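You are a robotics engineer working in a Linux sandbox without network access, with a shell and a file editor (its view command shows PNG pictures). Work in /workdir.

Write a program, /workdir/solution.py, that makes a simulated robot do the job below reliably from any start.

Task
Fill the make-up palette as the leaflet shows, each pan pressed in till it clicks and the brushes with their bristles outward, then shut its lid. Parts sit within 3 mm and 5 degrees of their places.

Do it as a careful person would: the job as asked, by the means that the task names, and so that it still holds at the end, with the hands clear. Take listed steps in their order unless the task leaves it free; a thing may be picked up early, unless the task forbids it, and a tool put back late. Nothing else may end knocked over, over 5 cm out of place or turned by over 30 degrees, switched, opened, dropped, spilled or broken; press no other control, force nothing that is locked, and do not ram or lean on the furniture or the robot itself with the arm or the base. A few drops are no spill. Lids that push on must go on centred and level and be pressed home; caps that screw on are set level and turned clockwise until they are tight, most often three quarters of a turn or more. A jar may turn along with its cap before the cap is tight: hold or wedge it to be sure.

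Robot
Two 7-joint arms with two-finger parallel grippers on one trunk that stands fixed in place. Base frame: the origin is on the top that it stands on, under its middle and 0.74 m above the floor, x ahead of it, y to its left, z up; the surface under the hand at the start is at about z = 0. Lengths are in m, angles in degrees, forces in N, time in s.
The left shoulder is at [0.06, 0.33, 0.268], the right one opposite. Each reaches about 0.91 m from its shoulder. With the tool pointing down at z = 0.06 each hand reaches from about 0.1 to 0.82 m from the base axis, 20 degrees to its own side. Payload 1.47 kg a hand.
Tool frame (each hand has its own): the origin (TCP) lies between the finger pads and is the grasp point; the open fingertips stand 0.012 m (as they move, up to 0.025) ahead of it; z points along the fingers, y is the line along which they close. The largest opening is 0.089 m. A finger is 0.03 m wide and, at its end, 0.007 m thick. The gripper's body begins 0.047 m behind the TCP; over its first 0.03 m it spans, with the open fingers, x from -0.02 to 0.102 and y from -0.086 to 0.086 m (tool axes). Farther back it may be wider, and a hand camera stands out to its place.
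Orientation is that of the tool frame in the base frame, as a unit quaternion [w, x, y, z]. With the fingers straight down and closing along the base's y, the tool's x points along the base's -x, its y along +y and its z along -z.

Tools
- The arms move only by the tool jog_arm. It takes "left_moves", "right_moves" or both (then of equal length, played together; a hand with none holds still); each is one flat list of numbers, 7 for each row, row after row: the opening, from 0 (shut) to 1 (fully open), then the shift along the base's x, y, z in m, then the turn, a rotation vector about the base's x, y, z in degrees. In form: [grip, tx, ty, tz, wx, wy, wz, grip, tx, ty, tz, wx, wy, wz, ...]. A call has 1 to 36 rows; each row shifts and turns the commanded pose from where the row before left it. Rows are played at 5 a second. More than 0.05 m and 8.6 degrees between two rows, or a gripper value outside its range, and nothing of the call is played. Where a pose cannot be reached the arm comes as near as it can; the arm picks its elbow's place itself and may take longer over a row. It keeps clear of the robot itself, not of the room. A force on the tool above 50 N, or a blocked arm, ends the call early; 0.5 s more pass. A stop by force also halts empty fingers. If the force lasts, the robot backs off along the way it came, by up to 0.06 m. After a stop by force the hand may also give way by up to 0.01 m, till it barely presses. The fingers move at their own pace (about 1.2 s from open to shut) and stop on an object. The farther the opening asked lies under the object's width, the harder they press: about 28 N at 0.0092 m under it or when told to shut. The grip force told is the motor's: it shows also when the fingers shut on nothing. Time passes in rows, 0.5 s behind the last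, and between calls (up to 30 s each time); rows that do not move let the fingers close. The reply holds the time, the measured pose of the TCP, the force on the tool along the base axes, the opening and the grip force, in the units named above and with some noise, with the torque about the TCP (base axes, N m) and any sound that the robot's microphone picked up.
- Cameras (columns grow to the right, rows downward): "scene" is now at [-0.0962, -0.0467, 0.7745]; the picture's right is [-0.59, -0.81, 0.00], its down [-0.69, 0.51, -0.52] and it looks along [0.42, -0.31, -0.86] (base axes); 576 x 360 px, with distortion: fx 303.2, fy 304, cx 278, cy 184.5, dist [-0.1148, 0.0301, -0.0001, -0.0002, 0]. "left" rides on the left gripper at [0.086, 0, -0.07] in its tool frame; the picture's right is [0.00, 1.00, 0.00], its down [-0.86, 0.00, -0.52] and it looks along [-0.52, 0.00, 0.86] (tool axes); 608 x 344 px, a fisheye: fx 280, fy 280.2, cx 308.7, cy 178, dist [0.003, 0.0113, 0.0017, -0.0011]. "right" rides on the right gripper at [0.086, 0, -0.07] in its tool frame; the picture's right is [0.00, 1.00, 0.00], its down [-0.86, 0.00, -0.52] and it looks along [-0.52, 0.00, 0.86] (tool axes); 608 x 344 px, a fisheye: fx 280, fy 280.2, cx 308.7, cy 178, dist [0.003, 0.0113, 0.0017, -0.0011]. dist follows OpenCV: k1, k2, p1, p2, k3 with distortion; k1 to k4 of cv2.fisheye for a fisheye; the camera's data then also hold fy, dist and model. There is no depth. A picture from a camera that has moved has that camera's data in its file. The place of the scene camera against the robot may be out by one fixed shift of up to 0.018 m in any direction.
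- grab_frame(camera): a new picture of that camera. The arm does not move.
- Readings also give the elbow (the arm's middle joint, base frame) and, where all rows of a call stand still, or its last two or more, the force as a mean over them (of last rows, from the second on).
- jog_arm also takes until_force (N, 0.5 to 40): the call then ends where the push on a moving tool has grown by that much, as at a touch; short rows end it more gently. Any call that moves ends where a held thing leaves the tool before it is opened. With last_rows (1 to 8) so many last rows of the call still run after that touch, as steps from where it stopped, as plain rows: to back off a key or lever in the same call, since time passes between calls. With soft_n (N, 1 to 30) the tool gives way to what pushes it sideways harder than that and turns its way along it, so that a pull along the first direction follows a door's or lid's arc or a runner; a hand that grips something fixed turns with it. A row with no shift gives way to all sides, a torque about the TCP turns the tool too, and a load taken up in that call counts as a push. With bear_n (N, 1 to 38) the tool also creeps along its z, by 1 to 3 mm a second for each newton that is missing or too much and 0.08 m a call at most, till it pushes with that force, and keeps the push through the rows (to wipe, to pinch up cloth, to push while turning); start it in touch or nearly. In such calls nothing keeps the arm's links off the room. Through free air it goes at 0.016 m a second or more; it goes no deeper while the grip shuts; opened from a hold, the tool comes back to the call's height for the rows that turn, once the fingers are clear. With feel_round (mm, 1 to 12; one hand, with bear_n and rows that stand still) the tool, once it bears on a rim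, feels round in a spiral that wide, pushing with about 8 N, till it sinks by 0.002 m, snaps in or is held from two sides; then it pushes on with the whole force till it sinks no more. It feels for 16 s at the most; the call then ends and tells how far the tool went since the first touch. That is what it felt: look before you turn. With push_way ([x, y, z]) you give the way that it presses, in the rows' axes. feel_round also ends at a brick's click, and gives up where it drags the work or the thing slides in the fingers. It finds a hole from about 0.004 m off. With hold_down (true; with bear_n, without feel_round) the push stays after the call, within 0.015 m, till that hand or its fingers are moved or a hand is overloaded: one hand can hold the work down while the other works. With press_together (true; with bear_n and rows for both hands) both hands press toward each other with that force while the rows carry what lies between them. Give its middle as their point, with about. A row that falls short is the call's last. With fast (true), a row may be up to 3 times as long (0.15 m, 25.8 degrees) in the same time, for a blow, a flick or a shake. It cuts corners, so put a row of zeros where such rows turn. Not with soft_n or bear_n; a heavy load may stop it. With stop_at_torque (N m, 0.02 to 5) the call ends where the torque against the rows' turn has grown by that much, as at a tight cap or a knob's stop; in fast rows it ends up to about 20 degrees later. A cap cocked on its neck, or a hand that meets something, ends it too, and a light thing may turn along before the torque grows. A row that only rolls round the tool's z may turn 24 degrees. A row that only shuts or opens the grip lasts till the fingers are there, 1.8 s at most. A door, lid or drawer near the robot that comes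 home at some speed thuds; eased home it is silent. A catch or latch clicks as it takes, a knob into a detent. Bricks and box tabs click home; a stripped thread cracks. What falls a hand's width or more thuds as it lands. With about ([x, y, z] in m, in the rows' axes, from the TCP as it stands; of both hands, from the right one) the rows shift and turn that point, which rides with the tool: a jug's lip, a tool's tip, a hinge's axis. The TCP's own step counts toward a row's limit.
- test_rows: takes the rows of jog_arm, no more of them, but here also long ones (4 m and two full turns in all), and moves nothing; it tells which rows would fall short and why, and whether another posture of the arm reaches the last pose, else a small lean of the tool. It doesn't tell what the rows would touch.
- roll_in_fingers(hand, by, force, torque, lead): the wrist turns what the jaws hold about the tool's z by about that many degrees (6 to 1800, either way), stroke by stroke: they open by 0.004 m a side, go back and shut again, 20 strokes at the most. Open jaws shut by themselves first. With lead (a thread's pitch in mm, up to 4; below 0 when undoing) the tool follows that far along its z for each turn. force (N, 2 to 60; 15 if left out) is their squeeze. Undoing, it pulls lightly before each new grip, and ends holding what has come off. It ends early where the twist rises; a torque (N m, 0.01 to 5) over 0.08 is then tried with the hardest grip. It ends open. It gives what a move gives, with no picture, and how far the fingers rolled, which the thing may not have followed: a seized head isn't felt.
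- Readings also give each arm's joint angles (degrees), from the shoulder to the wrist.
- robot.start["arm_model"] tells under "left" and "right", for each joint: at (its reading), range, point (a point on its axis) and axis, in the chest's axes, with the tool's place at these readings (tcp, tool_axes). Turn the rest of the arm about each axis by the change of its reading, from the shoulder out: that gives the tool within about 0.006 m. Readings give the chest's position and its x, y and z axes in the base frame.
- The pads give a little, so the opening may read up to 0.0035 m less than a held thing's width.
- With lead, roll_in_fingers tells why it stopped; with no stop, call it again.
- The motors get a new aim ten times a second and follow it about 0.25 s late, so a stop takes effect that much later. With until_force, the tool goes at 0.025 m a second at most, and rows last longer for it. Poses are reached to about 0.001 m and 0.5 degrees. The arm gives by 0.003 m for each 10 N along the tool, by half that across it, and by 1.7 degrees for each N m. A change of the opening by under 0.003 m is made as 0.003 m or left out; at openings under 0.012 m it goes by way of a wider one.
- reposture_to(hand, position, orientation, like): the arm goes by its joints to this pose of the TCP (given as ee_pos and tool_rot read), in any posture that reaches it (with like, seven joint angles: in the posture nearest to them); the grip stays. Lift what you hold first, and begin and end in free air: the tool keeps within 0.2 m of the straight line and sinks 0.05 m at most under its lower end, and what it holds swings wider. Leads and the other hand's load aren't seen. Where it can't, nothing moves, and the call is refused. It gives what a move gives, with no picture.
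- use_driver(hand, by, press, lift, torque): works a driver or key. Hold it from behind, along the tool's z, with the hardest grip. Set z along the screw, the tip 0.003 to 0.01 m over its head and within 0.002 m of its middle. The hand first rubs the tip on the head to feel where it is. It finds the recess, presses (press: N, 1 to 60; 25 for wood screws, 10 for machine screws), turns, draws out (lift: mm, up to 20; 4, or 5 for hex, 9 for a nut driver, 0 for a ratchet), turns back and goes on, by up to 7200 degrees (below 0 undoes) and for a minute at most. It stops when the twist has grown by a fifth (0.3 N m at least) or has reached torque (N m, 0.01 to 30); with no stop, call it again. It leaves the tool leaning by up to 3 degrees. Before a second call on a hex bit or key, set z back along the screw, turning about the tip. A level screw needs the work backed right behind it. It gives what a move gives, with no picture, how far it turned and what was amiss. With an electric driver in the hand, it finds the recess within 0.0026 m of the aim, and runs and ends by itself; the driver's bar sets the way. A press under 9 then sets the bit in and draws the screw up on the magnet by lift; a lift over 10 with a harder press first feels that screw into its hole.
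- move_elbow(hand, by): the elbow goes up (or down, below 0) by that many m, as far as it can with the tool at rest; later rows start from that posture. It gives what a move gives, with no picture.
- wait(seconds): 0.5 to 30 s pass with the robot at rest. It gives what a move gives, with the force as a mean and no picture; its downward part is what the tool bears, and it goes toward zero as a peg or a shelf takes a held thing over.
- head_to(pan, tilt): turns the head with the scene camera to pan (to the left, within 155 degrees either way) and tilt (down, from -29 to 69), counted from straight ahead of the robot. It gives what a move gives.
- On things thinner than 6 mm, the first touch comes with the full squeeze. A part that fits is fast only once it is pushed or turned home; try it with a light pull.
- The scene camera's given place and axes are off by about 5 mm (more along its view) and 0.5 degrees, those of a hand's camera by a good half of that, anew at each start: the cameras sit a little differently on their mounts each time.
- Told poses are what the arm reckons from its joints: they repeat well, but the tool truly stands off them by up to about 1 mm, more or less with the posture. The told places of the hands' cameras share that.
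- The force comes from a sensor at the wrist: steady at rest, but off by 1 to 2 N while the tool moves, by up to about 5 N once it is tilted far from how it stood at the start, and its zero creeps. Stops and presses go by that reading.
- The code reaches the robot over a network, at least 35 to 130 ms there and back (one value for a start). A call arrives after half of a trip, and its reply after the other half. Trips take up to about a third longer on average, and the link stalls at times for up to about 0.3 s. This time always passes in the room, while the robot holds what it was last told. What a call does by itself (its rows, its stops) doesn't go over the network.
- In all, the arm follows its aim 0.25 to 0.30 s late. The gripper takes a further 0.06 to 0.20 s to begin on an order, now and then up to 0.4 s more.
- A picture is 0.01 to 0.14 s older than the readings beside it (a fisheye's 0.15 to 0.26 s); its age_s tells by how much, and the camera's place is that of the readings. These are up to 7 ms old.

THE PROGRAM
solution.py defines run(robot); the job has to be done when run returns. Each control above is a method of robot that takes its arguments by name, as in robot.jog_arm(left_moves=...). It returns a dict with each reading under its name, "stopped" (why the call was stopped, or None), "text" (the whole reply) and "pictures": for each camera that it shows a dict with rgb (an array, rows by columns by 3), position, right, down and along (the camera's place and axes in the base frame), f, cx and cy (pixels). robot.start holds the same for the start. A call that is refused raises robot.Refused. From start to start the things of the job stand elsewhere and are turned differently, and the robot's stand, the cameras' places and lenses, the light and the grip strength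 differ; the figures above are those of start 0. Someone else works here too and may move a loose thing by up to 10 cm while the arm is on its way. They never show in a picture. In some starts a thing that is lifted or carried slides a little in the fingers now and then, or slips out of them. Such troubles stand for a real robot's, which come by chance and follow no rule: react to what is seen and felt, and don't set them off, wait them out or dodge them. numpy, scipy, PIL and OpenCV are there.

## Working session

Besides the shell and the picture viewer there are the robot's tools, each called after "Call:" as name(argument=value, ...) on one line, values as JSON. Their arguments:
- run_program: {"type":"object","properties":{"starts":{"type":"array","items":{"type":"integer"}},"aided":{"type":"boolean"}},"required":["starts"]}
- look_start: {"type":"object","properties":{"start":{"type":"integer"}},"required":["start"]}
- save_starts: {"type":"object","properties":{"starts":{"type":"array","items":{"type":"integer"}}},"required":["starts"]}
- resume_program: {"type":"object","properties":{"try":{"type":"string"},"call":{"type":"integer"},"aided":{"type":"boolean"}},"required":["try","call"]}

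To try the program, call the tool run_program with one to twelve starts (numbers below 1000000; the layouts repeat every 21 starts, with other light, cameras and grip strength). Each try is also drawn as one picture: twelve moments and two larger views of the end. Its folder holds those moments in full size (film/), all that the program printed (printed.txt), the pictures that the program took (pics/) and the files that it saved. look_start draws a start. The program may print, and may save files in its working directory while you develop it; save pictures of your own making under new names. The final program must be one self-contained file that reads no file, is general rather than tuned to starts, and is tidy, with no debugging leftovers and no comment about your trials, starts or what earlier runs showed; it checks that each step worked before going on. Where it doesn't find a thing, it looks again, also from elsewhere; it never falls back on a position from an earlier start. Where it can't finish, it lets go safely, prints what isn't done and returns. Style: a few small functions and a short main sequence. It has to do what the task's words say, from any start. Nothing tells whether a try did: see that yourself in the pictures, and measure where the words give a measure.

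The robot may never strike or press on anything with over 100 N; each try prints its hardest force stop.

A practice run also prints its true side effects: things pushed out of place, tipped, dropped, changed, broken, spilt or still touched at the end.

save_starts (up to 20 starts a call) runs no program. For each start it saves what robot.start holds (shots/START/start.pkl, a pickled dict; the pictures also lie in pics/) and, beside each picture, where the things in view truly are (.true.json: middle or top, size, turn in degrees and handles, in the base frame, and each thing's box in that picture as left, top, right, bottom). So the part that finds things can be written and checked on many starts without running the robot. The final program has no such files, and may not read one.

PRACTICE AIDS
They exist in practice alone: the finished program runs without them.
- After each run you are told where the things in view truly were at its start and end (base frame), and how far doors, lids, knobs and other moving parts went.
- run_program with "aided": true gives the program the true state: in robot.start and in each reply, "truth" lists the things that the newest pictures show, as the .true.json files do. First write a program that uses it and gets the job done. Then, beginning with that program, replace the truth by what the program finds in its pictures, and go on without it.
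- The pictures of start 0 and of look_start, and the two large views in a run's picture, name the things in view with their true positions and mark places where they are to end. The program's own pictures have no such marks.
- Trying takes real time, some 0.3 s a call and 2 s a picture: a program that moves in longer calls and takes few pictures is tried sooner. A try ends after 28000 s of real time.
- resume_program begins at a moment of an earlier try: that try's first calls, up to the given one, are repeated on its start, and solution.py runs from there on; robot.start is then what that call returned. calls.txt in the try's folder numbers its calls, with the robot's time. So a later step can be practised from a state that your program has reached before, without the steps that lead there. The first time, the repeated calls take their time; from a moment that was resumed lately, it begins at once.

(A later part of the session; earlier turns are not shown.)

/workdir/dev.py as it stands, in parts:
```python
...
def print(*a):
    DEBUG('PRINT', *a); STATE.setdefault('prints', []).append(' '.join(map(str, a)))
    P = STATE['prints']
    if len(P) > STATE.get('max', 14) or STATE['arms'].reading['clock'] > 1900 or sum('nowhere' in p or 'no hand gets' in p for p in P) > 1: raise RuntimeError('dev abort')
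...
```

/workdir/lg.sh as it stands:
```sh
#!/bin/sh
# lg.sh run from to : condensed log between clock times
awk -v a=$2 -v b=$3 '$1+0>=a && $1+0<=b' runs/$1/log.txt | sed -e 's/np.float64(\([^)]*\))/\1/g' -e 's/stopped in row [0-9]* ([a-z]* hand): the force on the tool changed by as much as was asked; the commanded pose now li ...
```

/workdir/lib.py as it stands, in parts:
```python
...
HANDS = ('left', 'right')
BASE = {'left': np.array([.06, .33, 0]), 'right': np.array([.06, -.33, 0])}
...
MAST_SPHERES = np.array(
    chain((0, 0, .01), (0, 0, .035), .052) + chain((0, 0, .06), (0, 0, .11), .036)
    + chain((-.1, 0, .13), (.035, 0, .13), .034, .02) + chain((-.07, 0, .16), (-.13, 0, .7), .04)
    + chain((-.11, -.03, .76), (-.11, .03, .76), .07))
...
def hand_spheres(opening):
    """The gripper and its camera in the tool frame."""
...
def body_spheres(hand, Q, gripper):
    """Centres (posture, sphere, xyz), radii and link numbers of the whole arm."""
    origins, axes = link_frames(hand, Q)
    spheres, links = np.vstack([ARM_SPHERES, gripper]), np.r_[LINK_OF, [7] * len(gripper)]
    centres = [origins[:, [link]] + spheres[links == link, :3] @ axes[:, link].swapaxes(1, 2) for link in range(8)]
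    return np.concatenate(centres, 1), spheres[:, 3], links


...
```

```bash
cd /workdir && ./lg.sh 034_start11 665 810 330 | head -70
```

```text
 665.1 look 68 press_home right
 665.1 palette [ 3.005e-01 -1.817e-01 -3.000e-04] 10.32 err [-0.5 0.3 -0.3] 0.3 all 0.69 share 0.60
 665.1 plan navy None None
 665.1 note aside navy right 55 3.6 [0.18 0.12 0. ]
 681.5 jog right 0 0.049 {} p [0.3141, -0.2206, 0.1138] off F [0.6, -0.5, 0.0] w 0.0489 
 685.2 hop right [31, 6, 39, 68, -13, 71, -103] [0.264 0.087 0.221] dev 3 T 3.7 True w 0.0489 
 687.1 hop right [40, 48, 45, 84, -17, 104, -157] [0.134 0.024 0.082] dev 0 T 1.9 True w 0.0489 
 688.3 look 69 sight right
 688.3 sight navy [ 0.118 -0.0287 0. ] err [-0. 1.3 0. ] -0.0
 692.4 jog right 5 None {uf: 6} p [0.1206, -0.02, 0.0328] off [-0.1 0.2 0.4] F [2.7, 0.8, 2.7] w 0.0489 
 693.9 jog right 0 0 {} p [0.1207, -0.0197, 0.033] off F [2.6, 1.1, 3.1] w 0.0316 
 695.5 jog right 27 None {} p [0.1343, 0.0238, 0.0939] off [-69.9 -88.7 35. ] F [2.7, 0.9, 2.5] w 0.0316 {'right hand out of reach, approached as far as the arm can': 'row 5 (row 5: the arm would meet the other arm; short by 0.018 m and 0.0 degrees)'}
 695.5 PRINT the right arm fell short
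 697.0 jog right 3 None {} p [0.1249, -0.0073, 0.059] off [ 0.1 -0.2 0.1] F [2.8, 0.7, 2.6] w 0.0312 
 697.9 jog right 1 None {} p [0.1206, -0.0201, 0.0477] off [-0.3 -0.3 -0.3] F [2.8, 0.8, 2.6] w 0.0312 
 700.8 jog right 3 None {'step': 0.002, uf: 4} p [0.1212, -0.0192, 0.0329] off [0.3 0.6 6.8] F [3.0, 0.6, 3.9] w 0.0312 {'stopped': "FSTOP", 'stopped in row 11 (right hand)': "the force on the tool changed by as much as was asked; the commanded pose now lies on the row's line, as far along as the tool got"}
 701.9 jog right 0 0.0392 {} p [0.1213, -0.0192, 0.0329] off F [2.5, 0.7, 2.9] w 0.0388 
 703.3 jog right 4 None {} p [0.1362, 0.027, 0.0827] off [0.1 0. 0.3] F [2.7, 0.7, 2.6] w 0.0388 
 704.5 look 70 sight right
 704.5 sight navy [ 0.1161 -0.0361 0. ] err [0.1 0.9 0. ] 0.1
 704.5 plan navy None None
 704.5 note aside navy right 55 3.3 [ 0.3 -0.34 0. ]
 704.5 REFUSED reposture_to it found no way there; nothing moved
 704.5 strayed to [40, 49, 46, 85, -17, 104, -157] it found no way there; nothing moved
 704.5 hop right [62, 35, 19, 82, -13, 96, -59] [0.17 0.04 0.088] dev 97 T 0.0 False w 0.0388 
 720.0 hop right [38, 35, 52, 96, -8, 126, -157] [0.136 0.027 0.262] dev 1 T 15.5 True w 0.0388 
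 720.0 REFUSED reposture_to it found no way there; nothing moved
 720.0 strayed to [37, 36, 53, 96, -8, 126, -156] it found no way there; nothing moved
 720.0 hop right [69, 34, 9, 93, 3, 116, -5] [0.13 0.041 0.173] dev 151 T 0.0 False w 0.0388 
 723.4 hop right [37, 37, 37, 103, -11, 134, -80] [ 0.237 -0.009 0.264] dev 0 T 3.4 True w 0.0388 
 725.5 hop right [56, 19, 20, 100, -5, 120, -16] [0.194 0.049 0.321] dev 0 T 2.1 True w 0.0388 
 728.1 hop right [81, 24, -8, 91, 9, 108, 70] [0.146 0.072 0.213] dev 3 T 2.6 True w 0.0388 
 730.6 hop right [105, 30, -37, 81, 23, 95, 156] [0.124 0.079 0.136] dev 0 T 2.5 True w 0.0388 
 730.6 REFUSED reposture_to it found no way there; nothing moved
 730.6 strayed to [105, 30, -36, 81, 22, 96, 157] it found no way there; nothing moved
 730.6 hop right [107, 42, -32, 83, 12, 102, 165] [0.125 0.022 0.082] dev 11 T 0.0 False w 0.0388 
 730.6 PRINT the right arm found no way
 730.6 plan navy None None
 730.6 note aside navy right 45 5.1 [0.52 0.16 0. ]
 763.8 hop right [68, 34, 9, 77, 0, 89, 38] [0.135 0.04 0.059] dev 0 T 33.2 True w 0.0388 
 767.3 hop right [29, 47, 60, 85, -30, 105, -96] [0.187 0.049 0.123] dev 0 T 3.5 True w 0.0388 
 767.3 REFUSED reposture_to it found no way there; nothing moved
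 767.3 strayed to [29, 46, 59, 84, -30, 104, -96] it found no way there; nothing moved
 767.3 hop right [21, 48, 74, 75, -28, 107, -150] [0.124 0.012 0.152] dev 53 T 0.0 False w 0.0388 
 768.5 hop right [28, 41, 62, 88, -26, 111, -98] [0.186 0.049 0.184] dev 0 T 1.2 True w 0.0388 
 768.5 REFUSED reposture_to it found no way there; nothing moved
 768.5 strayed to [28, 41, 62, 88, -26, 111, -98] it found no way there; nothing moved
 768.5 hop right [20, 43, 78, 79, -23, 114, -151] [0.124 0.012 0.212] dev 52 T 0.0 False w 0.0388 
 768.5 REFUSED reposture_to it found no way there; nothing moved
 768.5 strayed to [28, 41, 62, 88, -26, 111, -98] it found no way there; nothing moved
 768.5 hop right [30, 47, 69, 85, -33, 94, -123] [0.128 0.129 0.146] dev 24 T 0.0 False w 0.0388 
 768.5 PRINT the right arm found no way
 768.5 plan navy None None
 768.5 note aside navy right 55 6.4 [0.18 0.12 0. ]
 801.1 hop right [44, 25, 28, 83, -17, 98, -171] [0.253 0.036 0.169] dev 1 T 32.6 True w 0.0388 
 801.1 REFUSED reposture_to it found no way there; nothing moved
 801.1 strayed to [43, 26, 30, 83, -17, 98, -171] it found no way there; nothing moved
 801.1 hop right [56, 41, 29, 83, -13, 102, -169] [0.125 0.022 0.082] dev 15 T 0.0 False w 0.0388 
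 802.4 hop right [45, 36, 36, 82, -9, 99, -174] [0.143 0.045 0.114] dev 0 T 1.3 True w 0.0388 
 802.4 REFUSED reposture_to it found no way there; nothing moved
 802.4 hop right [56, 41, 29, 83, -13, 102, -169] [0.125 0.022 0.082] dev 10 T 0.0 False w 0.0388 
 803.8 hop right [49, 31, 29, 92, -28, 113, -161] [0.267 0.03 0.2 ] dev 1 T 1.4 True w 0.0388 
 803.8 REFUSED reposture_to it found no way there; nothing moved
 803.8 strayed to [50, 31, 28, 92, -27, 112, -161] it found no way there; nothing moved
 803.8 hop right [56, 41, 29, 83, -13, 102, -169] [0.125 0.022 0.082] dev 14 T 0.0 False w 0.0388 
 803.8 PRINT the right arm found no way
 803.8 plan navy None None
 803.8 note aside navy right 55 6.2 [ 0.3 -0.34 0. ]
```

```bash
cd /workdir && cat > t73.py <<'E'
from vis0 import *
import re
rows=[]
for run in sorted(os.listdir('runs')):
    if run<'026' or not os.path.exists(f'runs/{run}/log.txt'): continue
    Q={'left':None,'right':None}; refused=False
    for l in open(f'runs/{run}/log.txt'):
        if 'REFUSED' in l: refused=l.strip()[-60:]
        m=re.match(r' *([\d.]+) +hop (\w+) \[(.*?)\] .*dev (\d+) T (\S+) (\S+).* w (\S+)',l)
        if not m: continue
        h=m[2]; q=np.radians(eval(m[3])); o=HANDS[h=='left']
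        if Q[o] is not None:
            c,r,k=body_spheres(h,q,hand_spheres(float(m[7]))); c2,r2,k2=body_spheres(o,Q[o],hand_spheres(.03))
            D=cdist(c[0],c2[0])-r[:,None]-r2; i,j=np.unravel_index(D.argmin(),D.shape)
            M=(cdist(c[0][k>=2],MAST_SPHERES[:,:3])-r[k>=2,None]-MAST_SPHERES[:,3]).min()
            if refused or int(m[4])<6: rows.append((D.min(),M,k[i],k2[j],bool(refused),run,m[1],h,m[3],Q[h] is not None and int(np.degrees(abs(q-Q[h]).max()))))
        if not refused: Q[h]=q
        refused=False
rows.sort(key=lambda r:r[0])
for r in rows[:70]: print('%.3f mast %.3f'%r[:2],*r[2:])
print(sum(r[4] for r in rows),len(rows))
for r in rows[70:]:
    if r[4]: print('%.3f mast %.3f'%r[:2],*r[2:])
E
python3 t73.py; grep -h -o "row [0-9]*: the arm would[^;]*" runs/0[23]*/log.txt | cut -d: -f2 | sort | uniq -c
```

```text
0.002 mast 0.068 7 1 True 027_start2 255.1 left -81, 39, -4, 125, 2, 86, -84 46
0.002 mast 0.068 7 1 True 027_start2 255.1 left -81, 39, -4, 125, 2, 86, -84 46
0.002 mast 0.068 7 1 True 027_start2 255.1 left -81, 39, -4, 125, 2, 86, -84 46
0.003 mast 0.183 7 1 True 027_start2 1127.2 left -53, 62, -84, 129, 64, 103, -105 55
0.003 mast 0.183 7 1 True 027_start2 1127.2 left -53, 62, -84, 129, 64, 103, -105 55
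0.003 mast 0.183 7 1 True 027_start2 1127.2 left -53, 62, -84, 129, 64, 103, -105 55
0.004 mast 0.126 7 1 False 027_start3 609.5 left -69, 21, -4, 87, -31, 56, 78 115
0.004 mast 0.126 7 1 False 027_start3 744.4 left -69, 21, -4, 87, -31, 56, 78 116
0.004 mast 0.126 7 1 False 027_start3 1013.6 left -69, 21, -4, 87, -31, 56, 78 116
0.005 mast 0.049 7 2 True 027_start2 833.0 left -87, 39, 7, 125, -4, 86, -81 48
0.005 mast 0.049 7 2 True 027_start2 833.0 left -87, 39, 7, 125, -4, 86, -81 48
0.005 mast 0.049 7 2 True 027_start2 833.0 left -87, 39, 7, 125, -4, 86, -81 48
0.007 mast 0.110 7 1 True 027_start2 1265.6 left 106, -93, 15, 126, 156, 139, -93 27
0.007 mast 0.110 7 1 True 027_start2 1265.6 left 106, -93, 15, 126, 156, 139, -93 27
0.007 mast 0.110 7 1 True 027_start2 1265.6 left 106, -93, 15, 126, 156, 139, -93 27
0.008 mast 0.041 7 2 False 027_start4 298.5 left -34, 25, -57, 47, -4, 12, 51 7
0.008 mast 0.124 5 2 False 027_start4 108.7 left -61, 55, -44, 127, 49, 78, -75 89
0.008 mast 0.164 7 1 True 027_start2 386.8 left -54, 55, -69, 128, 50, 97, -102 57
0.008 mast 0.164 7 1 True 027_start2 386.8 left -54, 55, -69, 128, 50, 97, -102 57
0.008 mast 0.164 7 1 True 027_start2 386.8 left -54, 55, -69, 128, 50, 97, -102 57
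0.011 mast 0.072 6 2 False 027_start7 393.3 left -26, 32, -61, 65, 35, 54, 119 35
0.012 mast 0.085 6 2 False 027_start7 379.3 left -82, 17, 1, 63, 0, 46, -21 74
0.013 mast 0.051 7 2 False 033_start8 699.2 left -86, 9, 1, 48, -17, 27, -136 49
0.013 mast 0.050 7 2 False 034_start8 581.5 left -87, 9, 2, 48, -17, 27, -136 89
0.016 mast 0.112 6 2 False 033_start1 146.7 left -60, 21, -20, 62, 14, 28, -11 22
0.019 mast 0.090 6 2 False 027_start1 145.5 left -78, 20, -1, 62, 2, 27, -3 75
0.019 mast 0.021 7 2 True 027_start5 51.2 left 22, -30, -90, 86, -30, 87, -156 95
0.019 mast 0.021 7 2 True 027_start5 51.2 left 22, -30, -90, 86, -30, 87, -156 95
0.019 mast 0.021 7 2 True 027_start5 51.2 left 22, -30, -90, 86, -30, 87, -156 95
0.020 mast 0.018 6 2 False 027_start0 208.2 left -55, 12, -38, 53, 10, 44, 77 21
0.020 mast 0.087 7 2 False 033_start1 748.9 left -70, 16, -11, 56, -43, 40, -73 64
0.020 mast 0.107 7 2 False 027_start0 782.1 left -47, 15, -33, 54, -7, 32, -121 44
0.021 mast 0.061 6 2 False 032_start7 428.9 left -80, 15, -1, 60, 0, 45, 144 55
0.021 mast 0.076 7 0 False 027_start4 297.5 left -28, 30, -55, 47, -9, 20, 49 41
0.021 mast 0.080 7 2 True 027_start2 819.7 right 35, -5, 50, 51, 14, 25, -15 75
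0.021 mast 0.080 7 2 True 027_start2 819.7 right 35, -5, 50, 51, 14, 25, -15 75
0.021 mast 0.080 7 2 True 027_start2 819.7 right 35, -5, 50, 51, 14, 25, -15 75
0.022 mast 0.110 7 2 False 027_start6 1333.1 left -68, 14, -11, 56, -17, 35, -109 9
0.022 mast 0.109 7 2 False 034_start6 262.9 left -66, 14, -13, 56, -17, 36, -108 62
0.022 mast 0.037 7 2 False 027_start7 813.8 left -88, -11, 1, 33, -19, 5, 21 73
0.024 mast 0.099 7 0 True 030_start1 578.2 right 64, 18, 23, 61, 12, 41, -85 118
0.024 mast 0.099 7 0 True 030_start1 582.5 right 64, 18, 23, 61, 12, 41, -85 23
0.024 mast 0.099 7 0 True 030_start1 584.1 right 64, 18, 23, 61, 12, 41, -85 16
0.025 mast 0.090 7 2 False 030_start2 256.9 left 3, 53, -73, 45, 16, 18, 69 47
0.026 mast 0.043 7 2 False 034_start8 716.8 left -21, 46, -80, 54, 62, 45, -21 22
0.026 mast 0.050 7 2 False 027_start0 48.6 left 25, -26, -85, 83, -39, 94, 123 44
0.027 mast 0.072 6 2 False 027_start6 252.5 left -94, 19, 18, 66, 50, 48, 70 7
0.027 mast 0.220 7 0 False 030_start7 685.7 left -43, 69, -71, 116, 62, 83, 145 49
0.027 mast 0.220 7 0 False 030_start7 756.4 left -43, 69, -72, 116, 63, 84, 145 62
0.028 mast 0.117 7 2 False 033_start10 845.6 left -127, -6, 50, 53, 40, 42, 58 62
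0.029 mast 0.056 7 2 False 032_start7 362.2 left -90, 8, 8, 45, 2, 22, -8 20
0.029 mast 0.032 7 2 False 030_start0 49.6 left 26, -31, -82, 83, -43, 97, 126 42
0.030 mast 0.126 7 1 False 027_start3 2199.9 left -69, 21, -4, 87, -31, 56, 78 64
0.030 mast 0.126 7 1 False 027_start3 2529.1 left -69, 21, -4, 87, -31, 56, 78 63
0.030 mast 0.126 7 1 False 027_start3 2654.0 left -69, 21, -4, 87, -31, 56, 78 63
0.030 mast 0.126 7 1 False 027_start3 2761.6 left -69, 21, -4, 87, -31, 56, 78 63
0.030 mast 0.126 7 1 False 027_start3 2893.8 left -69, 21, -4, 87, -31, 56, 78 63
0.030 mast 0.126 7 1 False 027_start3 3026.8 left -69, 21, -4, 87, -31, 56, 78 63
0.030 mast 0.126 7 1 False 027_start3 3140.5 left -69, 21, -4, 87, -31, 56, 78 88
0.030 mast 0.167 7 0 False 027_start4 683.3 left -51, 54, -43, 112, 36, 71, -7 48
0.030 mast 0.028 6 2 False 033_start8 826.0 left -25, 32, -72, 51, 47, 34, -12 29
0.031 mast 0.213 7 2 False 027_start7 638.1 left -12, 25, -67, 74, -4, 48, 63 210
0.031 mast 0.213 7 2 False 027_start7 748.5 left -12, 25, -67, 74, -4, 48, 63 71
0.031 mast 0.213 7 2 False 027_start7 899.6 left -12, 25, -67, 74, -4, 48, 63 71
0.033 mast 0.086 7 1 False 033_start14 934.8 left -77, 38, 1, 110, -1, 71, -51 144
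0.033 mast 0.100 7 2 False 034_start15 533.3 left -56, 25, -5, 45, 64, -32, -24 41
0.033 mast 0.033 6 1 True 034_start11 730.6 right 107, 42, -32, 83, 12, 102, 165 12
0.034 mast 0.096 6 2 False 034_start6 895.4 left -80, 17, 3, 65, 55, 50, 68 6
0.034 mast 0.031 6 1 True 034_start11 911.5 right 102, 40, -26, 83, 10, 102, 168 55
0.034 mast 0.031 6 1 True 034_start11 914.8 right 102, 40, -26, 83, 10, 102, 168 30
288 6103
0.034 mast 0.031 6 1 True 034_start11 917.7 right 102, 40, -26, 83, 10, 102, 168 36
0.037 mast 0.035 6 1 True 034_start11 839.9 right -69, -44, 142, 83, 15, 103, 163 98
0.037 mast 0.035 6 1 True 034_start11 842.2 right -69, -44, 142, 83, 15, 103, 163 46
0.037 mast 0.035 6 1 True 034_start11 844.0 right -69, -44, 142, 83, 15, 103, 163 52
0.040 mast 0.037 6 1 True 034_start11 801.1 right 56, 41, 29, 83, -13, 102, -169 16
0.040 mast 0.037 6 1 True 034_start11 802.4 right 56, 41, 29, 83, -13, 102, -169 11
0.040 mast 0.037 6 1 True 034_start11 803.8 right 56, 41, 29, 83, -13, 102, -169 15
0.041 mast 0.099 7 0 True 029_start1 105.4 right 84, 16, 0, 61, 0, 45, -111 33
0.041 mast 0.099 7 0 True 029_start1 105.4 right 84, 16, 0, 61, 0, 45, -111 33
0.041 mast 0.099 7 0 True 029_start1 105.4 right 84, 16, 0, 61, 0, 45, -111 33
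0.042 mast 0.101 6 1 True 034_start11 768.5 right 30, 47, 69, 85, -33, 94, -123 25
0.043 mast 0.080 7 1 True 034_start10 840.5 right 86, -6, -1, 40, 16, 17, -24 156
0.043 mast 0.076 6 2 True 030_start7 594.7 right 41, 22, 52, 60, -23, 48, -43 20
0.043 mast 0.076 6 2 True 030_start7 596.4 right 41, 22, 52, 60, -23, 48, -43 19
0.043 mast 0.076 6 2 True 030_start7 597.7 right 41, 22, 52, 60, -23, 48, -43 17
0.046 mast 0.133 7 1 True 032_start7 813.6 right 63, 0, 16, 65, 0, 66, -40 88
0.048 mast 0.070 6 1 True 034_start11 704.5 right 62, 35, 19, 82, -13, 96, -59 98
0.048 mast 0.046 6 1 True 032_start0 199.1 right 121, 24, -38, 71, -21, 100, 144 14
0.050 mast 0.042 6 1 True 032_start0 237.8 right 124, 25, -42, 71, -20, 100, 143 62
0.059 mast 0.042 6 1 True 034_start11 720.0 right 69, 34, 9, 93, 3, 116, -5 152
0.060 mast 0.049 6 2 True 034_start11 768.5 right 20, 43, 78, 79, -23, 114, -151 53
0.070 mast 0.029 6 1 True 034_start11 767.3 right 21, 48, 74, 75, -28, 107, -150 54
0.073 mast 0.030 6 1 True 034_start11 877.4 right 18, 78, 95, 78, -44, 125, -129 126
0.141 mast 0.070 5 2 True 027_start3 467.1 left 20, -16, -94, 44, -4, 145, 4 157
0.176 mast 0.028 4 2 True 027_start2 657.1 left 82, -93, -13, 36, -16, 128, 72 41
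0.176 mast 0.028 4 2 True 027_start2 658.7 left 82, -93, -13, 36, -16, 128, 72 13
0.176 mast 0.028 4 2 True 027_start2 659.6 left 82, -93, -13, 36, -16, 128, 72 13
0.193 mast 0.085 5 2 True 027_start2 1240.4 left -12, -27, -54, 42, -3, 112, -121 47
0.193 mast 0.085 5 2 True 027_start2 1240.4 left -12, -27, -54, 42, -3, 112, -121 47
0.193 mast 0.085 5 2 True 027_start2 1240.4 left -12, -27, -54, 42, -3, 112, -121 47
0.213 mast 0.036 4 2 True 027_start2 78.5 left 78, -74, -14, 37, -7, 124, -153 13
0.213 mast 0.036 4 2 True 027_start2 78.5 left 78, -74, -14, 37, -7, 124, -153 13
0.213 mast 0.036 4 2 True 027_start2 78.5 left 78, -74, -14, 37, -7, 124, -153 13
0.224 mast 0.058 4 2 True 027_start3 727.8 right 80, 94, -165, 23, 17, 117, -48 18
0.224 mast 0.058 4 2 True 027_start3 727.8 right 80, 94, -165, 23, 17, 117, -48 18
0.224 mast 0.058 4 2 True 027_start3 727.8 right 80, 94, -165, 23, 17, 117, -48 18
0.224 mast 0.058 4 2 True 027_start3 2639.7 right 80, 94, -165, 23, 17, 117, -48 29
0.224 mast 0.058 4 2 True 027_start3 2639.7 right 80, 94, -165, 23, 17, 117, -48 29
0.235 mast 0.035 4 2 True 027_start2 1101.2 left 66, -64, -19, 27, 163, -90, -123 30
0.235 mast 0.035 4 2 True 027_start2 1101.2 left 66, -64, -19, 27, 163, -90, -123 30
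0.235 mast 0.035 4 2 True 027_start2 1101.2 left 66, -64, -19, 27, 163, -90, -123 30
0.241 mast 0.033 6 1 True 030_start1 785.5 right 20, -28, 73, 25, 23, 84, 161 135
0.241 mast 0.033 6 1 True 030_start1 787.2 right 20, -28, 73, 25, 23, 84, 161 147
0.241 mast 0.033 6 1 True 030_start1 791.6 right 20, -28, 73, 25, 23, 84, 161 34
0.259 mast 0.169 6 2 True 027_start2 1240.4 left 48, 45, -129, 46, 6, 125, -97 47
0.259 mast 0.169 6 2 True 027_start2 1240.4 left 48, 45, -129, 46, 6, 125, -97 47
0.266 mast 0.197 6 4 True 027_start3 1397.0 right 48, -24, 4, 43, -7, 80, 147 297
0.266 mast 0.197 6 4 True 027_start3 1397.0 right 48, -24, 4, 43, -7, 80, 147 297
0.266 mast 0.197 6 4 True 027_start3 1397.0 right 48, -24, 4, 43, -7, 80, 147 297
0.268 mast 0.197 6 4 True 027_start3 1227.6 right 48, -26, 4, 42, -7, 80, 147 297
0.268 mast 0.197 6 4 True 027_start3 1227.6 right 48, -26, 4, 42, -7, 80, 147 297
0.268 mast 0.197 6 4 True 027_start3 1227.6 right 48, -26, 4, 42, -7, 80, 147 297
0.272 mast 0.194 6 4 True 027_start3 2124.2 right 43, -23, 7, 44, -7, 79, 144 294
0.272 mast 0.194 6 4 True 027_start3 2124.2 right 43, -23, 7, 44, -7, 79, 144 294
0.272 mast 0.194 6 4 True 027_start3 2124.2 right 43, -23, 7, 44, -7, 79, 144 294
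0.274 mast 0.128 3 2 True 027_start2 507.2 left 122, -112, -10, 28, -15, 139, 114 23
0.274 mast 0.128 3 2 True 027_start2 507.2 left 122, -112, -10, 28, -15, 139, 114 23
0.274 mast 0.128 3 2 True 027_start2 507.2 left 122, -112, -10, 28, -15, 139, 114 23
0.278 mast 0.021 5 2 True 027_start3 475.5 left 26, -106, -30, 31, -21, 128, -72 65
0.280 mast 0.153 4 2 True 027_start3 2245.3 left 97, -56, -52, 36, -24, 117, -153 98
0.280 mast 0.153 4 2 True 027_start3 2245.3 left 97, -56, -52, 36, -24, 117, -153 98
0.280 mast 0.153 4 2 True 027_start3 2245.3 left 97, -56, -52, 36, -24, 117, -153 98
0.293 mast 0.015 4 2 True 027_start2 361.4 left 35, -80, -18, 26, -11, 117, -150 31
0.293 mast 0.015 4 2 True 027_start2 361.4 left 35, -80, -18, 26, -11, 117, -150 31
0.293 mast 0.015 4 2 True 027_start2 361.4 left 35, -80, -18, 26, -11, 117, -150 31
0.293 mast 0.015 4 2 True 027_start2 944.2 left 35, -80, -18, 26, -11, 117, -150 45
0.293 mast 0.015 4 2 True 027_start2 944.2 left 35, -80, -18, 26, -11, 117, -150 45
0.293 mast 0.015 4 2 True 027_start2 944.2 left 35, -80, -18, 26, -11, 117, -150 45
0.293 mast 0.015 4 2 True 027_start2 1237.4 left 35, -80, -18, 26, -11, 117, -150 78
0.293 mast 0.015 4 2 True 027_start2 1237.4 left 35, -80, -18, 26, -11, 117, -150 78
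0.293 mast 0.015 4 2 True 027_start2 1237.4 left 35, -80, -18, 26, -11, 117, -150 78
0.294 mast 0.228 7 4 True 027_start0 536.6 right 80, -32, -28, 31, 33, 16, -40 67
0.294 mast 0.228 7 4 True 027_start0 536.6 right 80, -32, -28, 31, 33, 16, -40 67
0.294 mast 0.228 7 4 True 027_start0 536.6 right 80, -32, -28, 31, 33, 16, -40 67
0.308 mast 0.027 4 2 True 027_start2 224.5 left 32, -79, -17, 26, -10, 117, -153 11
0.308 mast 0.027 4 2 True 027_start2 224.5 left 32, -79, -17, 26, -10, 117, -153 11
0.308 mast 0.027 4 2 True 027_start2 224.5 left 32, -79, -17, 26, -10, 117, -153 11
0.314 mast 0.032 4 2 True 027_start7 624.9 left 31, -92, -11, 22, -12, 114, 27 19
0.314 mast 0.032 4 2 True 027_start7 624.9 left 31, -92, -11, 22, -12, 114, 27 19
0.314 mast 0.032 4 2 True 027_start7 624.9 left 31, -92, -11, 22, -12, 114, 27 19
0.317 mast 0.188 7 4 True 027_start0 536.6 right 23, -32, 29, 24, 57, 0, -74 43
0.317 mast 0.188 7 4 True 027_start0 536.6 right 23, -32, 29, 24, 57, 0, -74 43
0.317 mast 0.188 7 4 True 027_start0 536.6 right 23, -32, 29, 24, 57, 0, -74 43
0.319 mast 0.064 4 2 True 027_start2 500.0 left 44, -46, -24, 31, 170, -88, 30 38
0.319 mast 0.064 4 2 True 027_start2 500.0 left 44, -46, -24, 31, 170, -88, 30 38
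0.319 mast 0.064 4 2 True 027_start2 500.0 left 44, -46, -24, 31, 170, -88, 30 38
0.319 mast 0.064 4 2 True 027_start2 1097.0 left 44, -46, -24, 31, 170, -88, 30 18
0.319 mast 0.064 4 2 True 027_start2 1097.0 left 44, -46, -24, 31, 170, -88, 30 18
0.319 mast 0.064 4 2 True 027_start2 1097.0 left 44, -46, -24, 31, 170, -88, 30 18
0.320 mast 0.169 3 4 True 027_start6 1236.8 right 84, 41, -138, 48, 26, 81, 145 238
0.320 mast 0.169 3 4 True 027_start6 1236.8 right 84, 41, -138, 48, 26, 81, 145 238
0.320 mast 0.169 3 4 True 027_start6 1236.8 right 84, 41, -138, 48, 26, 81, 145 238
0.320 mast 0.033 4 2 True 030_start3 64.2 left 25, -81, -22, 38, -10, 124, -117 54
0.320 mast 0.033 4 2 True 030_start3 65.8 left 25, -81, -22, 38, -10, 124, -117 32
0.325 mast 0.038 4 2 True 027_start3 61.1 left 26, -85, -17, 35, -19, 119, 60 12
0.325 mast 0.038 4 2 True 027_start3 61.1 left 26, -85, -17, 35, -19, 119, 60 12
0.325 mast 0.038 4 2 True 027_start3 61.1 left 26, -85, -17, 35, -19, 119, 60 12
0.325 mast 0.038 4 2 True 030_start3 68.8 left 26, -85, -17, 35, -19, 119, 60 63
0.325 mast 0.038 4 2 True 030_start3 69.9 left 26, -85, -17, 35, -19, 119, 60 65
0.325 mast 0.038 4 2 True 030_start3 71.8 left 26, -85, -17, 35, -19, 119, 60 19
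0.326 mast 0.037 4 2 True 027_start6 61.1 left 28, -84, -13, 39, -33, 136, 128 9
0.332 mast 0.070 4 2 True 027_start2 800.8 left 40, -45, -22, 31, 171, -88, 27 23
0.332 mast 0.070 4 2 True 027_start2 800.8 left 40, -45, -22, 31, 171, -88, 27 23
0.332 mast 0.070 4 2 True 027_start2 800.8 left 40, -45, -22, 31, 171, -88, 27 23
0.335 mast 0.046 4 2 True 027_start3 57.8 left 22, -80, -22, 38, -9, 123, -120 162
0.335 mast 0.046 4 2 True 027_start3 57.8 left 22, -80, -22, 38, -9, 123, -120 162
0.335 mast 0.046 4 2 True 027_start3 57.8 left 22, -80, -22, 38, -9, 123, -120 162
0.336 mast 0.188 3 4 True 027_start6 1236.8 right 84, 36, -127, 33, 33, 61, -96 44
0.336 mast 0.188 3 4 True 027_start6 1236.8 right 84, 36, -127, 33, 33, 61, -96 44
0.348 mast 0.065 4 2 True 027_start7 884.7 left 30, -54, -12, 29, 170, -83, -156 58
0.348 mast 0.065 4 2 True 027_start7 884.7 left 30, -54, -12, 29, 170, -83, -156 58
0.348 mast 0.065 4 2 True 027_start7 884.7 left 30, -54, -12, 29, 170, -83, -156 58
0.357 mast 0.068 7 2 True 027_start3 1020.1 left 11, -59, -37, 34, 163, -90, 81 65
0.357 mast 0.068 7 2 True 027_start3 1020.1 left 11, -59, -37, 34, 163, -90, 81 65
0.357 mast 0.068 7 2 True 027_start3 1020.1 left 11, -59, -37, 34, 163, -90, 81 65
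0.357 mast 0.182 6 2 True 027_start4 558.9 right 51, -34, 2, 12, -19, 70, 149 278
0.357 mast 0.182 6 2 True 027_start4 558.9 right 51, -34, 2, 12, -19, 70, 149 278
0.357 mast 0.182 6 2 True 027_start4 558.9 right 51, -34, 2, 12, -19, 70, 149 278
0.357 mast 0.187 7 2 True 027_start3 876.7 left 38, 85, -152, 29, 20, 122, 138 52
0.357 mast 0.187 7 2 True 027_start3 876.7 left 38, 85, -152, 29, 20, 122, 138 52
0.357 mast 0.187 7 2 True 027_start3 876.7 left 38, 85, -152, 29, 20, 122, 138 52
0.360 mast 0.185 3 4 True 027_start4 870.1 right -82, -31, 33, 18, 32, 76, -167 321
0.360 mast 0.185 3 4 True 027_start4 870.1 right -82, -31, 33, 18, 32, 76, -167 321
0.360 mast 0.185 3 4 True 027_start4 870.1 right -82, -31, 33, 18, 32, 76, -167 321
0.364 mast 0.194 6 4 True 027_start0 536.6 right 43, -31, 1, 21, 45, 8, -45 55
0.367 mast 0.193 6 4 True 027_start0 536.6 right 42, -31, 1, 21, 45, 8, -45 55
0.367 mast 0.193 6 4 True 027_start0 536.6 right 42, -31, 1, 21, 45, 8, -45 55
0.369 mast 0.077 4 2 True 030_start3 65.8 left 19, -74, -15, 29, -29, 116, -77 11
0.371 mast 0.199 3 4 True 027_start6 1236.8 right 80, 28, -117, 28, 35, 47, -96 34
0.375 mast 0.194 4 4 True 027_start0 536.6 right 2, -16, 36, 27, 63, -10, -16 37
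0.375 mast 0.194 4 4 True 027_start0 536.6 right 2, -16, 36, 27, 63, -10, -16 37
0.375 mast 0.194 4 4 True 027_start0 536.6 right 2, -16, 36, 27, 63, -10, -16 37
0.376 mast 0.190 6 4 True 027_start3 1792.0 right 34, -21, -3, 45, 8, 79, -147 301
0.376 mast 0.190 6 4 True 027_start3 1792.0 right 34, -21, -3, 45, 8, 79, -147 301
0.376 mast 0.190 6 4 True 027_start3 1792.0 right 34, -21, -3, 45, 8, 79, -147 301
0.376 mast 0.086 4 2 True 027_start2 649.9 left 19, -76, -11, 25, -7, 115, -165 12
0.376 mast 0.086 4 2 True 027_start2 649.9 left 19, -76, -11, 25, -7, 115, -165 12
0.376 mast 0.086 4 2 True 027_start2 649.9 left 19, -76, -11, 25, -7, 115, -165 12
0.388 mast 0.188 2 2 True 027_start3 68.6 left 154, -60, -11, 35, -2, 124, -165 12
0.388 mast 0.188 2 2 True 027_start3 68.6 left 154, -60, -11, 35, -2, 124, -165 12
0.388 mast 0.188 2 2 True 027_start3 68.6 left 154, -60, -11, 35, -2, 124, -165 12
0.396 mast 0.204 6 4 True 027_start0 536.6 right 57, -31, -19, 21, 50, -3, 26 79
0.396 mast 0.204 6 4 True 027_start0 536.6 right 57, -31, -19, 21, 50, -3, 26 79
0.396 mast 0.204 6 4 True 027_start0 536.6 right 57, -31, -19, 21, 50, -3, 26 79
0.409 mast 0.193 3 4 True 027_start3 2631.7 right 41, 34, -56, 43, 49, 156, -26 58
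0.409 mast 0.241 5 4 True 027_start4 593.3 right 103, -54, -55, 16, 132, -64, -6 75
0.409 mast 0.241 5 4 True 027_start4 593.3 right 103, -54, -55, 16, 132, -64, -6 75
0.409 mast 0.241 5 4 True 027_start4 593.3 right 103, -54, -55, 16, 132, -64, -6 75
0.409 mast 0.118 3 3 True 027_start3 207.3 right -31, -71, -6, 25, -2, 111, -168 270
0.409 mast 0.118 3 3 True 027_start3 207.3 right -31, -71, -6, 25, -2, 111, -168 270
0.409 mast 0.118 3 3 True 027_start3 207.3 right -31, -71, -6, 25, -2, 111, -168 270
0.409 mast 0.118 3 3 True 027_start3 327.1 right -31, -71, -6, 25, -2, 111, -168 273
0.409 mast 0.118 3 3 True 027_start3 327.1 right -31, -71, -6, 25, -2, 111, -168 273
0.409 mast 0.118 3 3 True 027_start3 327.1 right -31, -71, -6, 25, -2, 111, -168 273
0.409 mast 0.118 3 3 True 027_start3 450.3 right -31, -71, -6, 25, -2, 111, -168 273
0.409 mast 0.118 3 3 True 027_start3 450.3 right -31, -71, -6, 25, -2, 111, -168 273
0.409 mast 0.118 3 3 True 027_start3 450.3 right -31, -71, -6, 25, -2, 111, -168 273
0.409 mast 0.118 3 3 True 027_start3 586.7 right -31, -71, -6, 25, -2, 111, -168 273
0.409 mast 0.118 3 3 True 027_start3 586.7 right -31, -71, -6, 25, -2, 111, -168 273
0.409 mast 0.118 3 3 True 027_start3 586.7 right -31, -71, -6, 25, -2, 111, -168 273
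0.409 mast 0.118 3 3 True 027_start3 718.1 right -31, -71, -6, 25, -2, 111, -168 273
0.409 mast 0.118 3 3 True 027_start3 718.1 right -31, -71, -6, 25, -2, 111, -168 273
0.409 mast 0.118 3 3 True 027_start3 718.1 right -31, -71, -6, 25, -2, 111, -168 273
0.409 mast 0.118 3 3 True 027_start3 853.9 right -31, -71, -6, 25, -2, 111, -168 273
0.409 mast 0.118 3 3 True 027_start3 853.9 right -31, -71, -6, 25, -2, 111, -168 273
0.409 mast 0.118 3 3 True 027_start3 853.9 right -31, -71, -6, 25, -2, 111, -168 273
0.409 mast 0.118 3 3 True 027_start3 999.9 right -31, -71, -6, 25, -2, 111, -168 80
0.409 mast 0.118 3 3 True 027_start3 999.9 right -31, -71, -6, 25, -2, 111, -168 80
0.409 mast 0.118 3 3 True 027_start3 999.9 right -31, -71, -6, 25, -2, 111, -168 80
0.409 mast 0.118 3 3 True 027_start3 2189.6 right -31, -71, -6, 25, -2, 111, -168 258
0.409 mast 0.118 3 3 True 027_start3 2189.6 right -31, -71, -6, 25, -2, 111, -168 258
0.409 mast 0.118 3 3 True 027_start3 2189.6 right -31, -71, -6, 25, -2, 111, -168 258
0.409 mast 0.118 3 3 True 027_start3 2285.2 right -31, -71, -6, 25, -2, 111, -168 258
0.409 mast 0.118 3 3 True 027_start3 2285.2 right -31, -71, -6, 25, -2, 111, -168 258
0.409 mast 0.118 3 3 True 027_start3 2285.2 right -31, -71, -6, 25, -2, 111, -168 258
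0.409 mast 0.118 3 3 True 027_start3 2397.9 right -31, -71, -6, 25, -2, 111, -168 258
0.409 mast 0.118 3 3 True 027_start3 2397.9 right -31, -71, -6, 25, -2, 111, -168 258
0.409 mast 0.118 3 3 True 027_start3 2397.9 right -31, -71, -6, 25, -2, 111, -168 258
0.409 mast 0.118 3 3 True 027_start3 2509.6 right -31, -71, -6, 25, -2, 111, -168 258
0.409 mast 0.118 3 3 True 027_start3 2509.6 right -31, -71, -6, 25, -2, 111, -168 258
0.409 mast 0.118 3 3 True 027_start3 2509.6 right -31, -71, -6, 25, -2, 111, -168 258
0.409 mast 0.118 3 3 True 027_start3 2626.6 right -31, -71, -6, 25, -2, 111, -168 258
0.409 mast 0.118 3 3 True 027_start3 2626.6 right -31, -71, -6, 25, -2, 111, -168 258
0.409 mast 0.118 3 3 True 027_start3 2626.6 right -31, -71, -6, 25, -2, 111, -168 258
0.409 mast 0.118 3 3 True 027_start3 2751.5 right -31, -71, -6, 25, -2, 111, -168 258
0.409 mast 0.118 3 3 True 027_start3 2751.5 right -31, -71, -6, 25, -2, 111, -168 258
0.409 mast 0.118 3 3 True 027_start3 2751.5 right -31, -71, -6, 25, -2, 111, -168 258
0.409 mast 0.118 3 3 True 027_start3 2879.1 right -31, -71, -6, 25, -2, 111, -168 258
0.409 mast 0.118 3 3 True 027_start3 2879.1 right -31, -71, -6, 25, -2, 111, -168 258
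0.409 mast 0.118 3 3 True 027_start3 2879.1 right -31, -71, -6, 25, -2, 111, -168 258
0.409 mast 0.118 3 3 True 027_start3 3009.0 right -31, -71, -6, 25, -2, 111, -168 258
0.409 mast 0.118 3 3 True 027_start3 3009.0 right -31, -71, -6, 25, -2, 111, -168 258
0.409 mast 0.118 3 3 True 027_start3 3009.0 right -31, -71, -6, 25, -2, 111, -168 258
0.409 mast 0.118 3 3 True 027_start3 3124.3 right -31, -71, -6, 25, -2, 111, -168 258
0.409 mast 0.118 3 3 True 027_start3 3124.3 right -31, -71, -6, 25, -2, 111, -168 258
0.409 mast 0.118 3 3 True 027_start3 3124.3 right -31, -71, -6, 25, -2, 111, -168 258
0.419 mast 0.048 7 4 True 027_start2 1184.7 right -21, -43, 32, 154, 7, 79, 145 32
0.431 mast 0.201 2 3 True 027_start4 824.3 right -35, -28, -15, 16, 13, 68, -148 300
0.431 mast 0.201 2 3 True 027_start4 824.3 right -35, -28, -15, 16, 13, 68, -148 300
0.431 mast 0.201 2 3 True 027_start4 824.3 right -35, -28, -15, 16, 13, 68, -148 300
0.437 mast 0.227 7 2 True 027_start2 808.0 left 101, 98, -165, 23, 17, 121, -72 24
0.437 mast 0.227 7 2 True 027_start2 808.0 left 101, 98, -165, 23, 17, 121, -72 24
0.437 mast 0.227 7 2 True 027_start2 808.0 left 101, 98, -165, 23, 17, 121, -72 24
0.441 mast 0.158 2 3 True 027_start3 1663.7 right -17, -87, -1, 21, -1, 108, -18 59
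0.441 mast 0.158 2 3 True 027_start3 1663.7 right -17, -87, -1, 21, -1, 108, -18 59
0.441 mast 0.158 2 3 True 027_start3 1663.7 right -17, -87, -1, 21, -1, 108, -18 59
0.441 mast 0.206 7 2 True 027_start2 229.8 left -2, -89, -2, 21, -2, 110, -3 12
0.441 mast 0.206 7 2 True 027_start2 229.8 left -2, -89, -2, 21, -2, 110, -3 12
0.441 mast 0.206 7 2 True 027_start2 229.8 left -2, -89, -2, 21, -2, 110, -3 12
0.441 mast 0.206 7 2 True 027_start2 948.6 left -2, -89, -2, 21, -2, 110, -3 12
0.441 mast 0.206 7 2 True 027_start2 948.6 left -2, -89, -2, 21, -2, 110, -3 12
0.441 mast 0.206 7 2 True 027_start2 948.6 left -2, -89, -2, 21, -2, 110, -3 12
0.441 mast 0.200 2 3 True 027_start7 650.8 right -6, -20, 7, 122, 2, 89, 99 72
0.442 mast 0.194 2 3 True 027_start0 536.6 right -4, -28, 2, 22, 62, 2, 5 57
0.442 mast 0.194 2 3 True 027_start0 536.6 right -4, -28, 2, 22, 62, 2, 5 57
0.442 mast 0.194 2 3 True 027_start0 536.6 right -4, -28, 2, 22, 62, 2, 5 57
0.443 mast 0.168 5 2 True 027_start7 513.5 left 5, -89, -4, 21, -4, 110, 3 69
0.443 mast 0.168 5 2 True 027_start7 513.5 left 5, -89, -4, 21, -4, 110, 3 69
0.443 mast 0.168 5 2 True 027_start7 513.5 left 5, -89, -4, 21, -4, 110, 3 69
0.443 mast 0.179 2 3 True 027_start3 3016.4 right -6, -51, -12, 30, 171, -81, -147 45
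0.443 mast 0.179 2 3 True 027_start3 3016.4 right -6, -51, -12, 30, 171, -81, -147 45
0.443 mast 0.179 2 3 True 027_start3 3016.4 right -6, -51, -12, 30, 171, -81, -147 45
0.444 mast 0.191 2 3 True 027_start4 909.8 right 8, 30, -76, 33, -67, -45, 154 57
0.448 mast 0.126 2 3 True 033_start1 183.4 right -1, -43, 29, 146, -27, 100, 11 29
0.451 mast 0.182 2 2 True 027_start3 2189.6 right 2, -91, -13, 22, -14, 113, 42 64
0.451 mast 0.182 2 2 True 027_start3 2189.6 right 2, -91, -13, 22, -14, 113, 42 64
0.451 mast 0.182 2 2 True 027_start3 2189.6 right 2, -91, -13, 22, -14, 113, 42 64
0.451 mast 0.185 2 2 True 027_start3 593.7 right 1, -53, -14, 30, 169, -82, -141 37
0.451 mast 0.185 2 2 True 027_start3 595.0 right 1, -53, -14, 30, 169, -82, -141 15
0.451 mast 0.185 2 2 True 027_start3 595.0 right 1, -53, -14, 30, 169, -82, -141 15
0.451 mast 0.187 2 2 True 027_start4 733.0 right 1, -47, -41, 46, 11, 108, -116 258
0.451 mast 0.187 2 2 True 027_start4 733.0 right 1, -47, -41, 46, 11, 108, -116 258
0.451 mast 0.187 2 2 True 027_start4 733.0 right 1, -47, -41, 46, 11, 108, -116 258
0.451 mast 0.189 2 2 True 027_start3 2518.9 right 5, -54, -15, 30, 168, -83, -138 35
0.451 mast 0.189 2 2 True 027_start3 2518.9 right 5, -54, -15, 30, 168, -83, -138 35
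0.451 mast 0.189 2 2 True 027_start3 2518.9 right 5, -54, -15, 30, 168, -83, -138 35
0.451 mast 0.188 2 2 True 027_start3 999.9 right 6, -92, -13, 22, -15, 114, 45 133
0.451 mast 0.188 2 2 True 027_start3 999.9 right 6, -92, -13, 22, -15, 114, 45 133
0.451 mast 0.188 2 2 True 027_start3 999.9 right 6, -92, -13, 22, -15, 114, 45 133
0.451 mast 0.188 2 2 True 027_start3 2751.5 right 6, -92, -13, 22, -15, 114, 45 65
0.451 mast 0.188 2 2 True 027_start3 2751.5 right 6, -92, -13, 22, -15, 114, 45 65
0.451 mast 0.188 2 2 True 027_start3 2751.5 right 6, -92, -13, 22, -15, 114, 45 65
0.451 mast 0.177 2 2 True 027_start3 207.3 right -1, -90, -12, 22, -13, 112, 39 68
0.451 mast 0.177 2 2 True 027_start3 207.3 right -1, -90, -12, 22, -13, 112, 39 68
0.451 mast 0.177 2 2 True 027_start3 207.3 right -1, -90, -12, 22, -13, 112, 39 68
0.451 mast 0.191 2 2 True 027_start4 847.3 right 9, -52, -64, 17, -23, 71, -115 269
0.451 mast 0.191 2 2 True 027_start4 847.3 right 9, -52, -64, 17, -23, 71, -115 269
0.451 mast 0.191 2 2 True 027_start4 847.3 right 9, -52, -64, 17, -23, 71, -115 269
0.459 mast 0.221 1 2 True 027_start7 730.5 left -9, -89, 0, 21, 0, 110, -9 165
0.459 mast 0.221 1 2 True 027_start7 730.5 left -9, -89, 0, 21, 0, 110, -9 165
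0.459 mast 0.221 1 2 True 027_start7 730.5 left -9, -89, 0, 21, 0, 110, -9 165
0.464 mast 0.265 1 2 True 027_start2 1240.4 left 61, 65, -172, 78, 12, 142, -106 80
0.469 mast 0.193 2 3 True 027_start5 409.6 right 42, -36, -40, 33, 80, -33, 21 51
0.469 mast 0.193 2 3 True 027_start5 409.6 right 42, -36, -40, 33, 80, -33, 21 51
0.469 mast 0.193 2 3 True 027_start5 409.6 right 42, -36, -40, 33, 80, -33, 21 51
0.491 mast 0.211 2 3 True 027_start4 797.1 right 64, -50, -56, 18, 134, -61, 133 74
0.491 mast 0.211 2 3 True 027_start4 797.1 right 64, -50, -56, 18, 134, -61, 133 74
0.491 mast 0.211 2 3 True 027_start4 797.1 right 64, -50, -56, 18, 134, -61, 133 74
0.496 mast 0.215 2 3 True 027_start5 564.2 right 68, -70, -66, 20, 119, -79, -27 59
0.496 mast 0.215 2 3 True 027_start5 564.2 right 68, -70, -66, 20, 119, -79, -27 59
0.496 mast 0.215 2 3 True 027_start5 564.2 right 68, -70, -66, 20, 119, -79, -27 59
      5  the arm would meet the other arm
     40  the arm would meet the robot's body
```

```bash
cd /workdir && cat > t74.py <<'E'
from vis0 import *
import re
rows={}
for run in sorted(os.listdir('runs')):
    if run<'026' or not os.path.exists(f'runs/{run}/log.txt'): continue
    Q={'left':None,'right':None}; refused=False
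    for l in open(f'runs/{run}/log.txt'):
        if 'REFUSED' in l: refused=l.strip()[-60:]
        m=re.match(r' *([\d.]+) +hop (\w+) \[(.*?)\] .*dev (\d+) T (\S+) (\S+).* w (\S+)',l)
        if not m: continue
        h=m[2]; q=np.radians(eval(m[3])); o=HANDS[h=='left']
        if Q[o] is not None and h=='right':
            c,r,k=body_spheres(h,q,hand_spheres(float(m[7]))); c2,r2,k2=body_spheres(o,Q[o],hand_spheres(.03))
            D=cdist(c[0],c2[0])-r[:,None]-r2; i,j=np.unravel_index(D.argmin(),D.shape)
            if (refused or int(m[4])<6) and D.min()<.085: rows[m[3]]=(D.min(),k[i],k2[j],'REF' if refused else 'ok ',run,np.degrees(Q[o][:3]).round(),(c[0][i]-BASE[o]).round(2),r[i])
        if not refused: Q[h]=q
        refused=False
for r in sorted(rows.values(),key=lambda r:r[0])[:40]: print('%.3f'%r[0],*r[1:])
E
python3 t74.py; grep -h "meet the other arm" runs/0[23]*/log.txt | cut -c1-90
```

```text
0.021 7 2 REF 027_start2 [ 60. -20.   0.] [ 0.04 -0.08  0.37] 0.024
0.024 7 0 REF 030_start1 [ 60. -20.   0.] [ 0.02 -0.1   0.16] 0.017
0.033 6 1 REF 034_start11 [ 60. -20.   0.] [ 0.09 -0.11  0.22] 0.044
0.034 6 1 REF 034_start11 [ 60. -20.   0.] [ 0.09 -0.11  0.23] 0.044
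0.034 6 2 ok  027_start3 [ 60. -20.   0.] [-0.05 -0.16  0.35] 0.044
0.037 6 1 REF 034_start11 [ 60. -20.   0.] [ 0.05 -0.14  0.28] 0.044
0.037 6 2 ok  030_start3 [ 60. -20.   0.] [-0.05 -0.16  0.35] 0.044
0.038 6 2 ok  030_start3 [ 60. -20.   0.] [-0.06 -0.16  0.35] 0.044
0.039 7 0 ok  034_start8 [ 60. -20.   0.] [-0.02 -0.11  0.09] 0.0035
0.040 6 1 REF 034_start11 [ 60. -20.   0.] [ 0.1  -0.11  0.22] 0.044
0.041 7 0 ok  033_start8 [ 60. -20.   0.] [-0.02 -0.11  0.09] 0.0035
0.041 7 0 REF 029_start1 [ 60. -20.   0.] [ 0.04 -0.12  0.14] 0.014
0.042 6 1 REF 034_start11 [ 60. -20.   0.] [ 0.08 -0.12  0.32] 0.044
0.043 7 1 REF 034_start10 [ 60. -20.   0.] [ 0.04 -0.12  0.32] 0.024
0.043 6 2 REF 030_start7 [ 60. -20.   0.] [-0.   -0.16  0.35] 0.044
0.044 7 4 ok  027_start3 [ 60. -20.   0.] [ 0.09 -0.09  0.46] 0.024
0.046 7 0 ok  033_start1 [ 60. -20.   0.] [ 0.06 -0.11  0.15] 0.014
0.046 7 1 REF 032_start7 [ 60. -20.   0.] [ 0.04 -0.12  0.32] 0.024
0.048 6 1 REF 034_start11 [ 60. -20.   0.] [ 0.12 -0.11  0.26] 0.044
0.048 7 1 ok  030_start1 [ 60. -20.   0.] [-0.01 -0.14  0.27] 0.024
0.048 7 0 ok  027_start7 [ 60. -20.   0.] [ 0.01 -0.13  0.16] 0.024
0.048 6 1 REF 032_start0 [ 60. -20.   0.] [ 0.03 -0.15  0.32] 0.044
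0.049 7 0 ok  033_start1 [ 60. -20.   0.] [ 0.07 -0.12  0.13] 0.014
0.050 7 1 ok  034_start15 [ 60. -20.   0.] [ 0.07 -0.12  0.28] 0.024
0.050 6 1 REF 032_start0 [ 60. -20.   0.] [ 0.04 -0.15  0.32] 0.044
0.051 7 1 ok  030_start7 [ 60. -20.   0.] [ 0.01 -0.13  0.22] 0.024
0.052 6 1 ok  032_start0 [ 60. -20.   0.] [ 0.04 -0.15  0.2 ] 0.044
0.052 6 4 ok  032_start7 [ 60. -20.   0.] [ 0.09 -0.2   0.49] 0.044
0.052 7 0 ok  030_start7 [ 60. -20.   0.] [ 0.01 -0.14  0.16] 0.024
0.053 7 0 ok  034_start15 [ 60. -20.   0.] [ 0.04 -0.12  0.08] 0.0035
0.053 6 1 ok  032_start0 [ 60. -20.   0.] [ 0.03 -0.15  0.2 ] 0.044
0.055 7 1 ok  033_start1 [ 60. -20.   0.] [-0.   -0.14  0.22] 0.024
0.056 6 4 ok  032_start12 [ 60. -20.   0.] [ 0.07 -0.21  0.49] 0.044
0.058 6 4 ok  032_start12 [ 60. -20.   0.] [ 0.07 -0.21  0.49] 0.044
0.059 6 4 ok  027_start3 [ 60. -20.   0.] [ 0.12 -0.12  0.44] 0.044
0.059 7 1 ok  034_start15 [ 60. -20.   0.] [-0.02 -0.14  0.25] 0.024
0.059 6 4 ok  034_start11 [ 60. -20.   0.] [ 0.14 -0.19  0.56] 0.044
0.059 6 4 ok  034_start11 [ 60. -20.   0.] [ 0.13 -0.16  0.47] 0.044
0.059 6 4 ok  032_start7 [ 60. -20.   0.] [ 0.11 -0.18  0.47] 0.044
0.059 6 1 REF 034_start11 [ 60. -20.   0.] [ 0.14 -0.09  0.31] 0.044
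  34.0 {'stopped': None, 'text': 'left hand would fall short: row 11, 12, 13, 14, 15, 16 (
 457.9   jog right 4 None {} p [0.2047, 0.0849, 0.0886] off [  5.9  -5.7 -13.9] F [0.2, 0.
 695.5   jog right 27 None {} p [0.1343, 0.0238, 0.0939] off [-69.9 -88.7  35. ] F [2.7, 0
 440.9   jog right 4 None {} p [0.2042, 0.0841, 0.0886] off [  4.5  -6.2 -13.6] F [0.2, 0.
```

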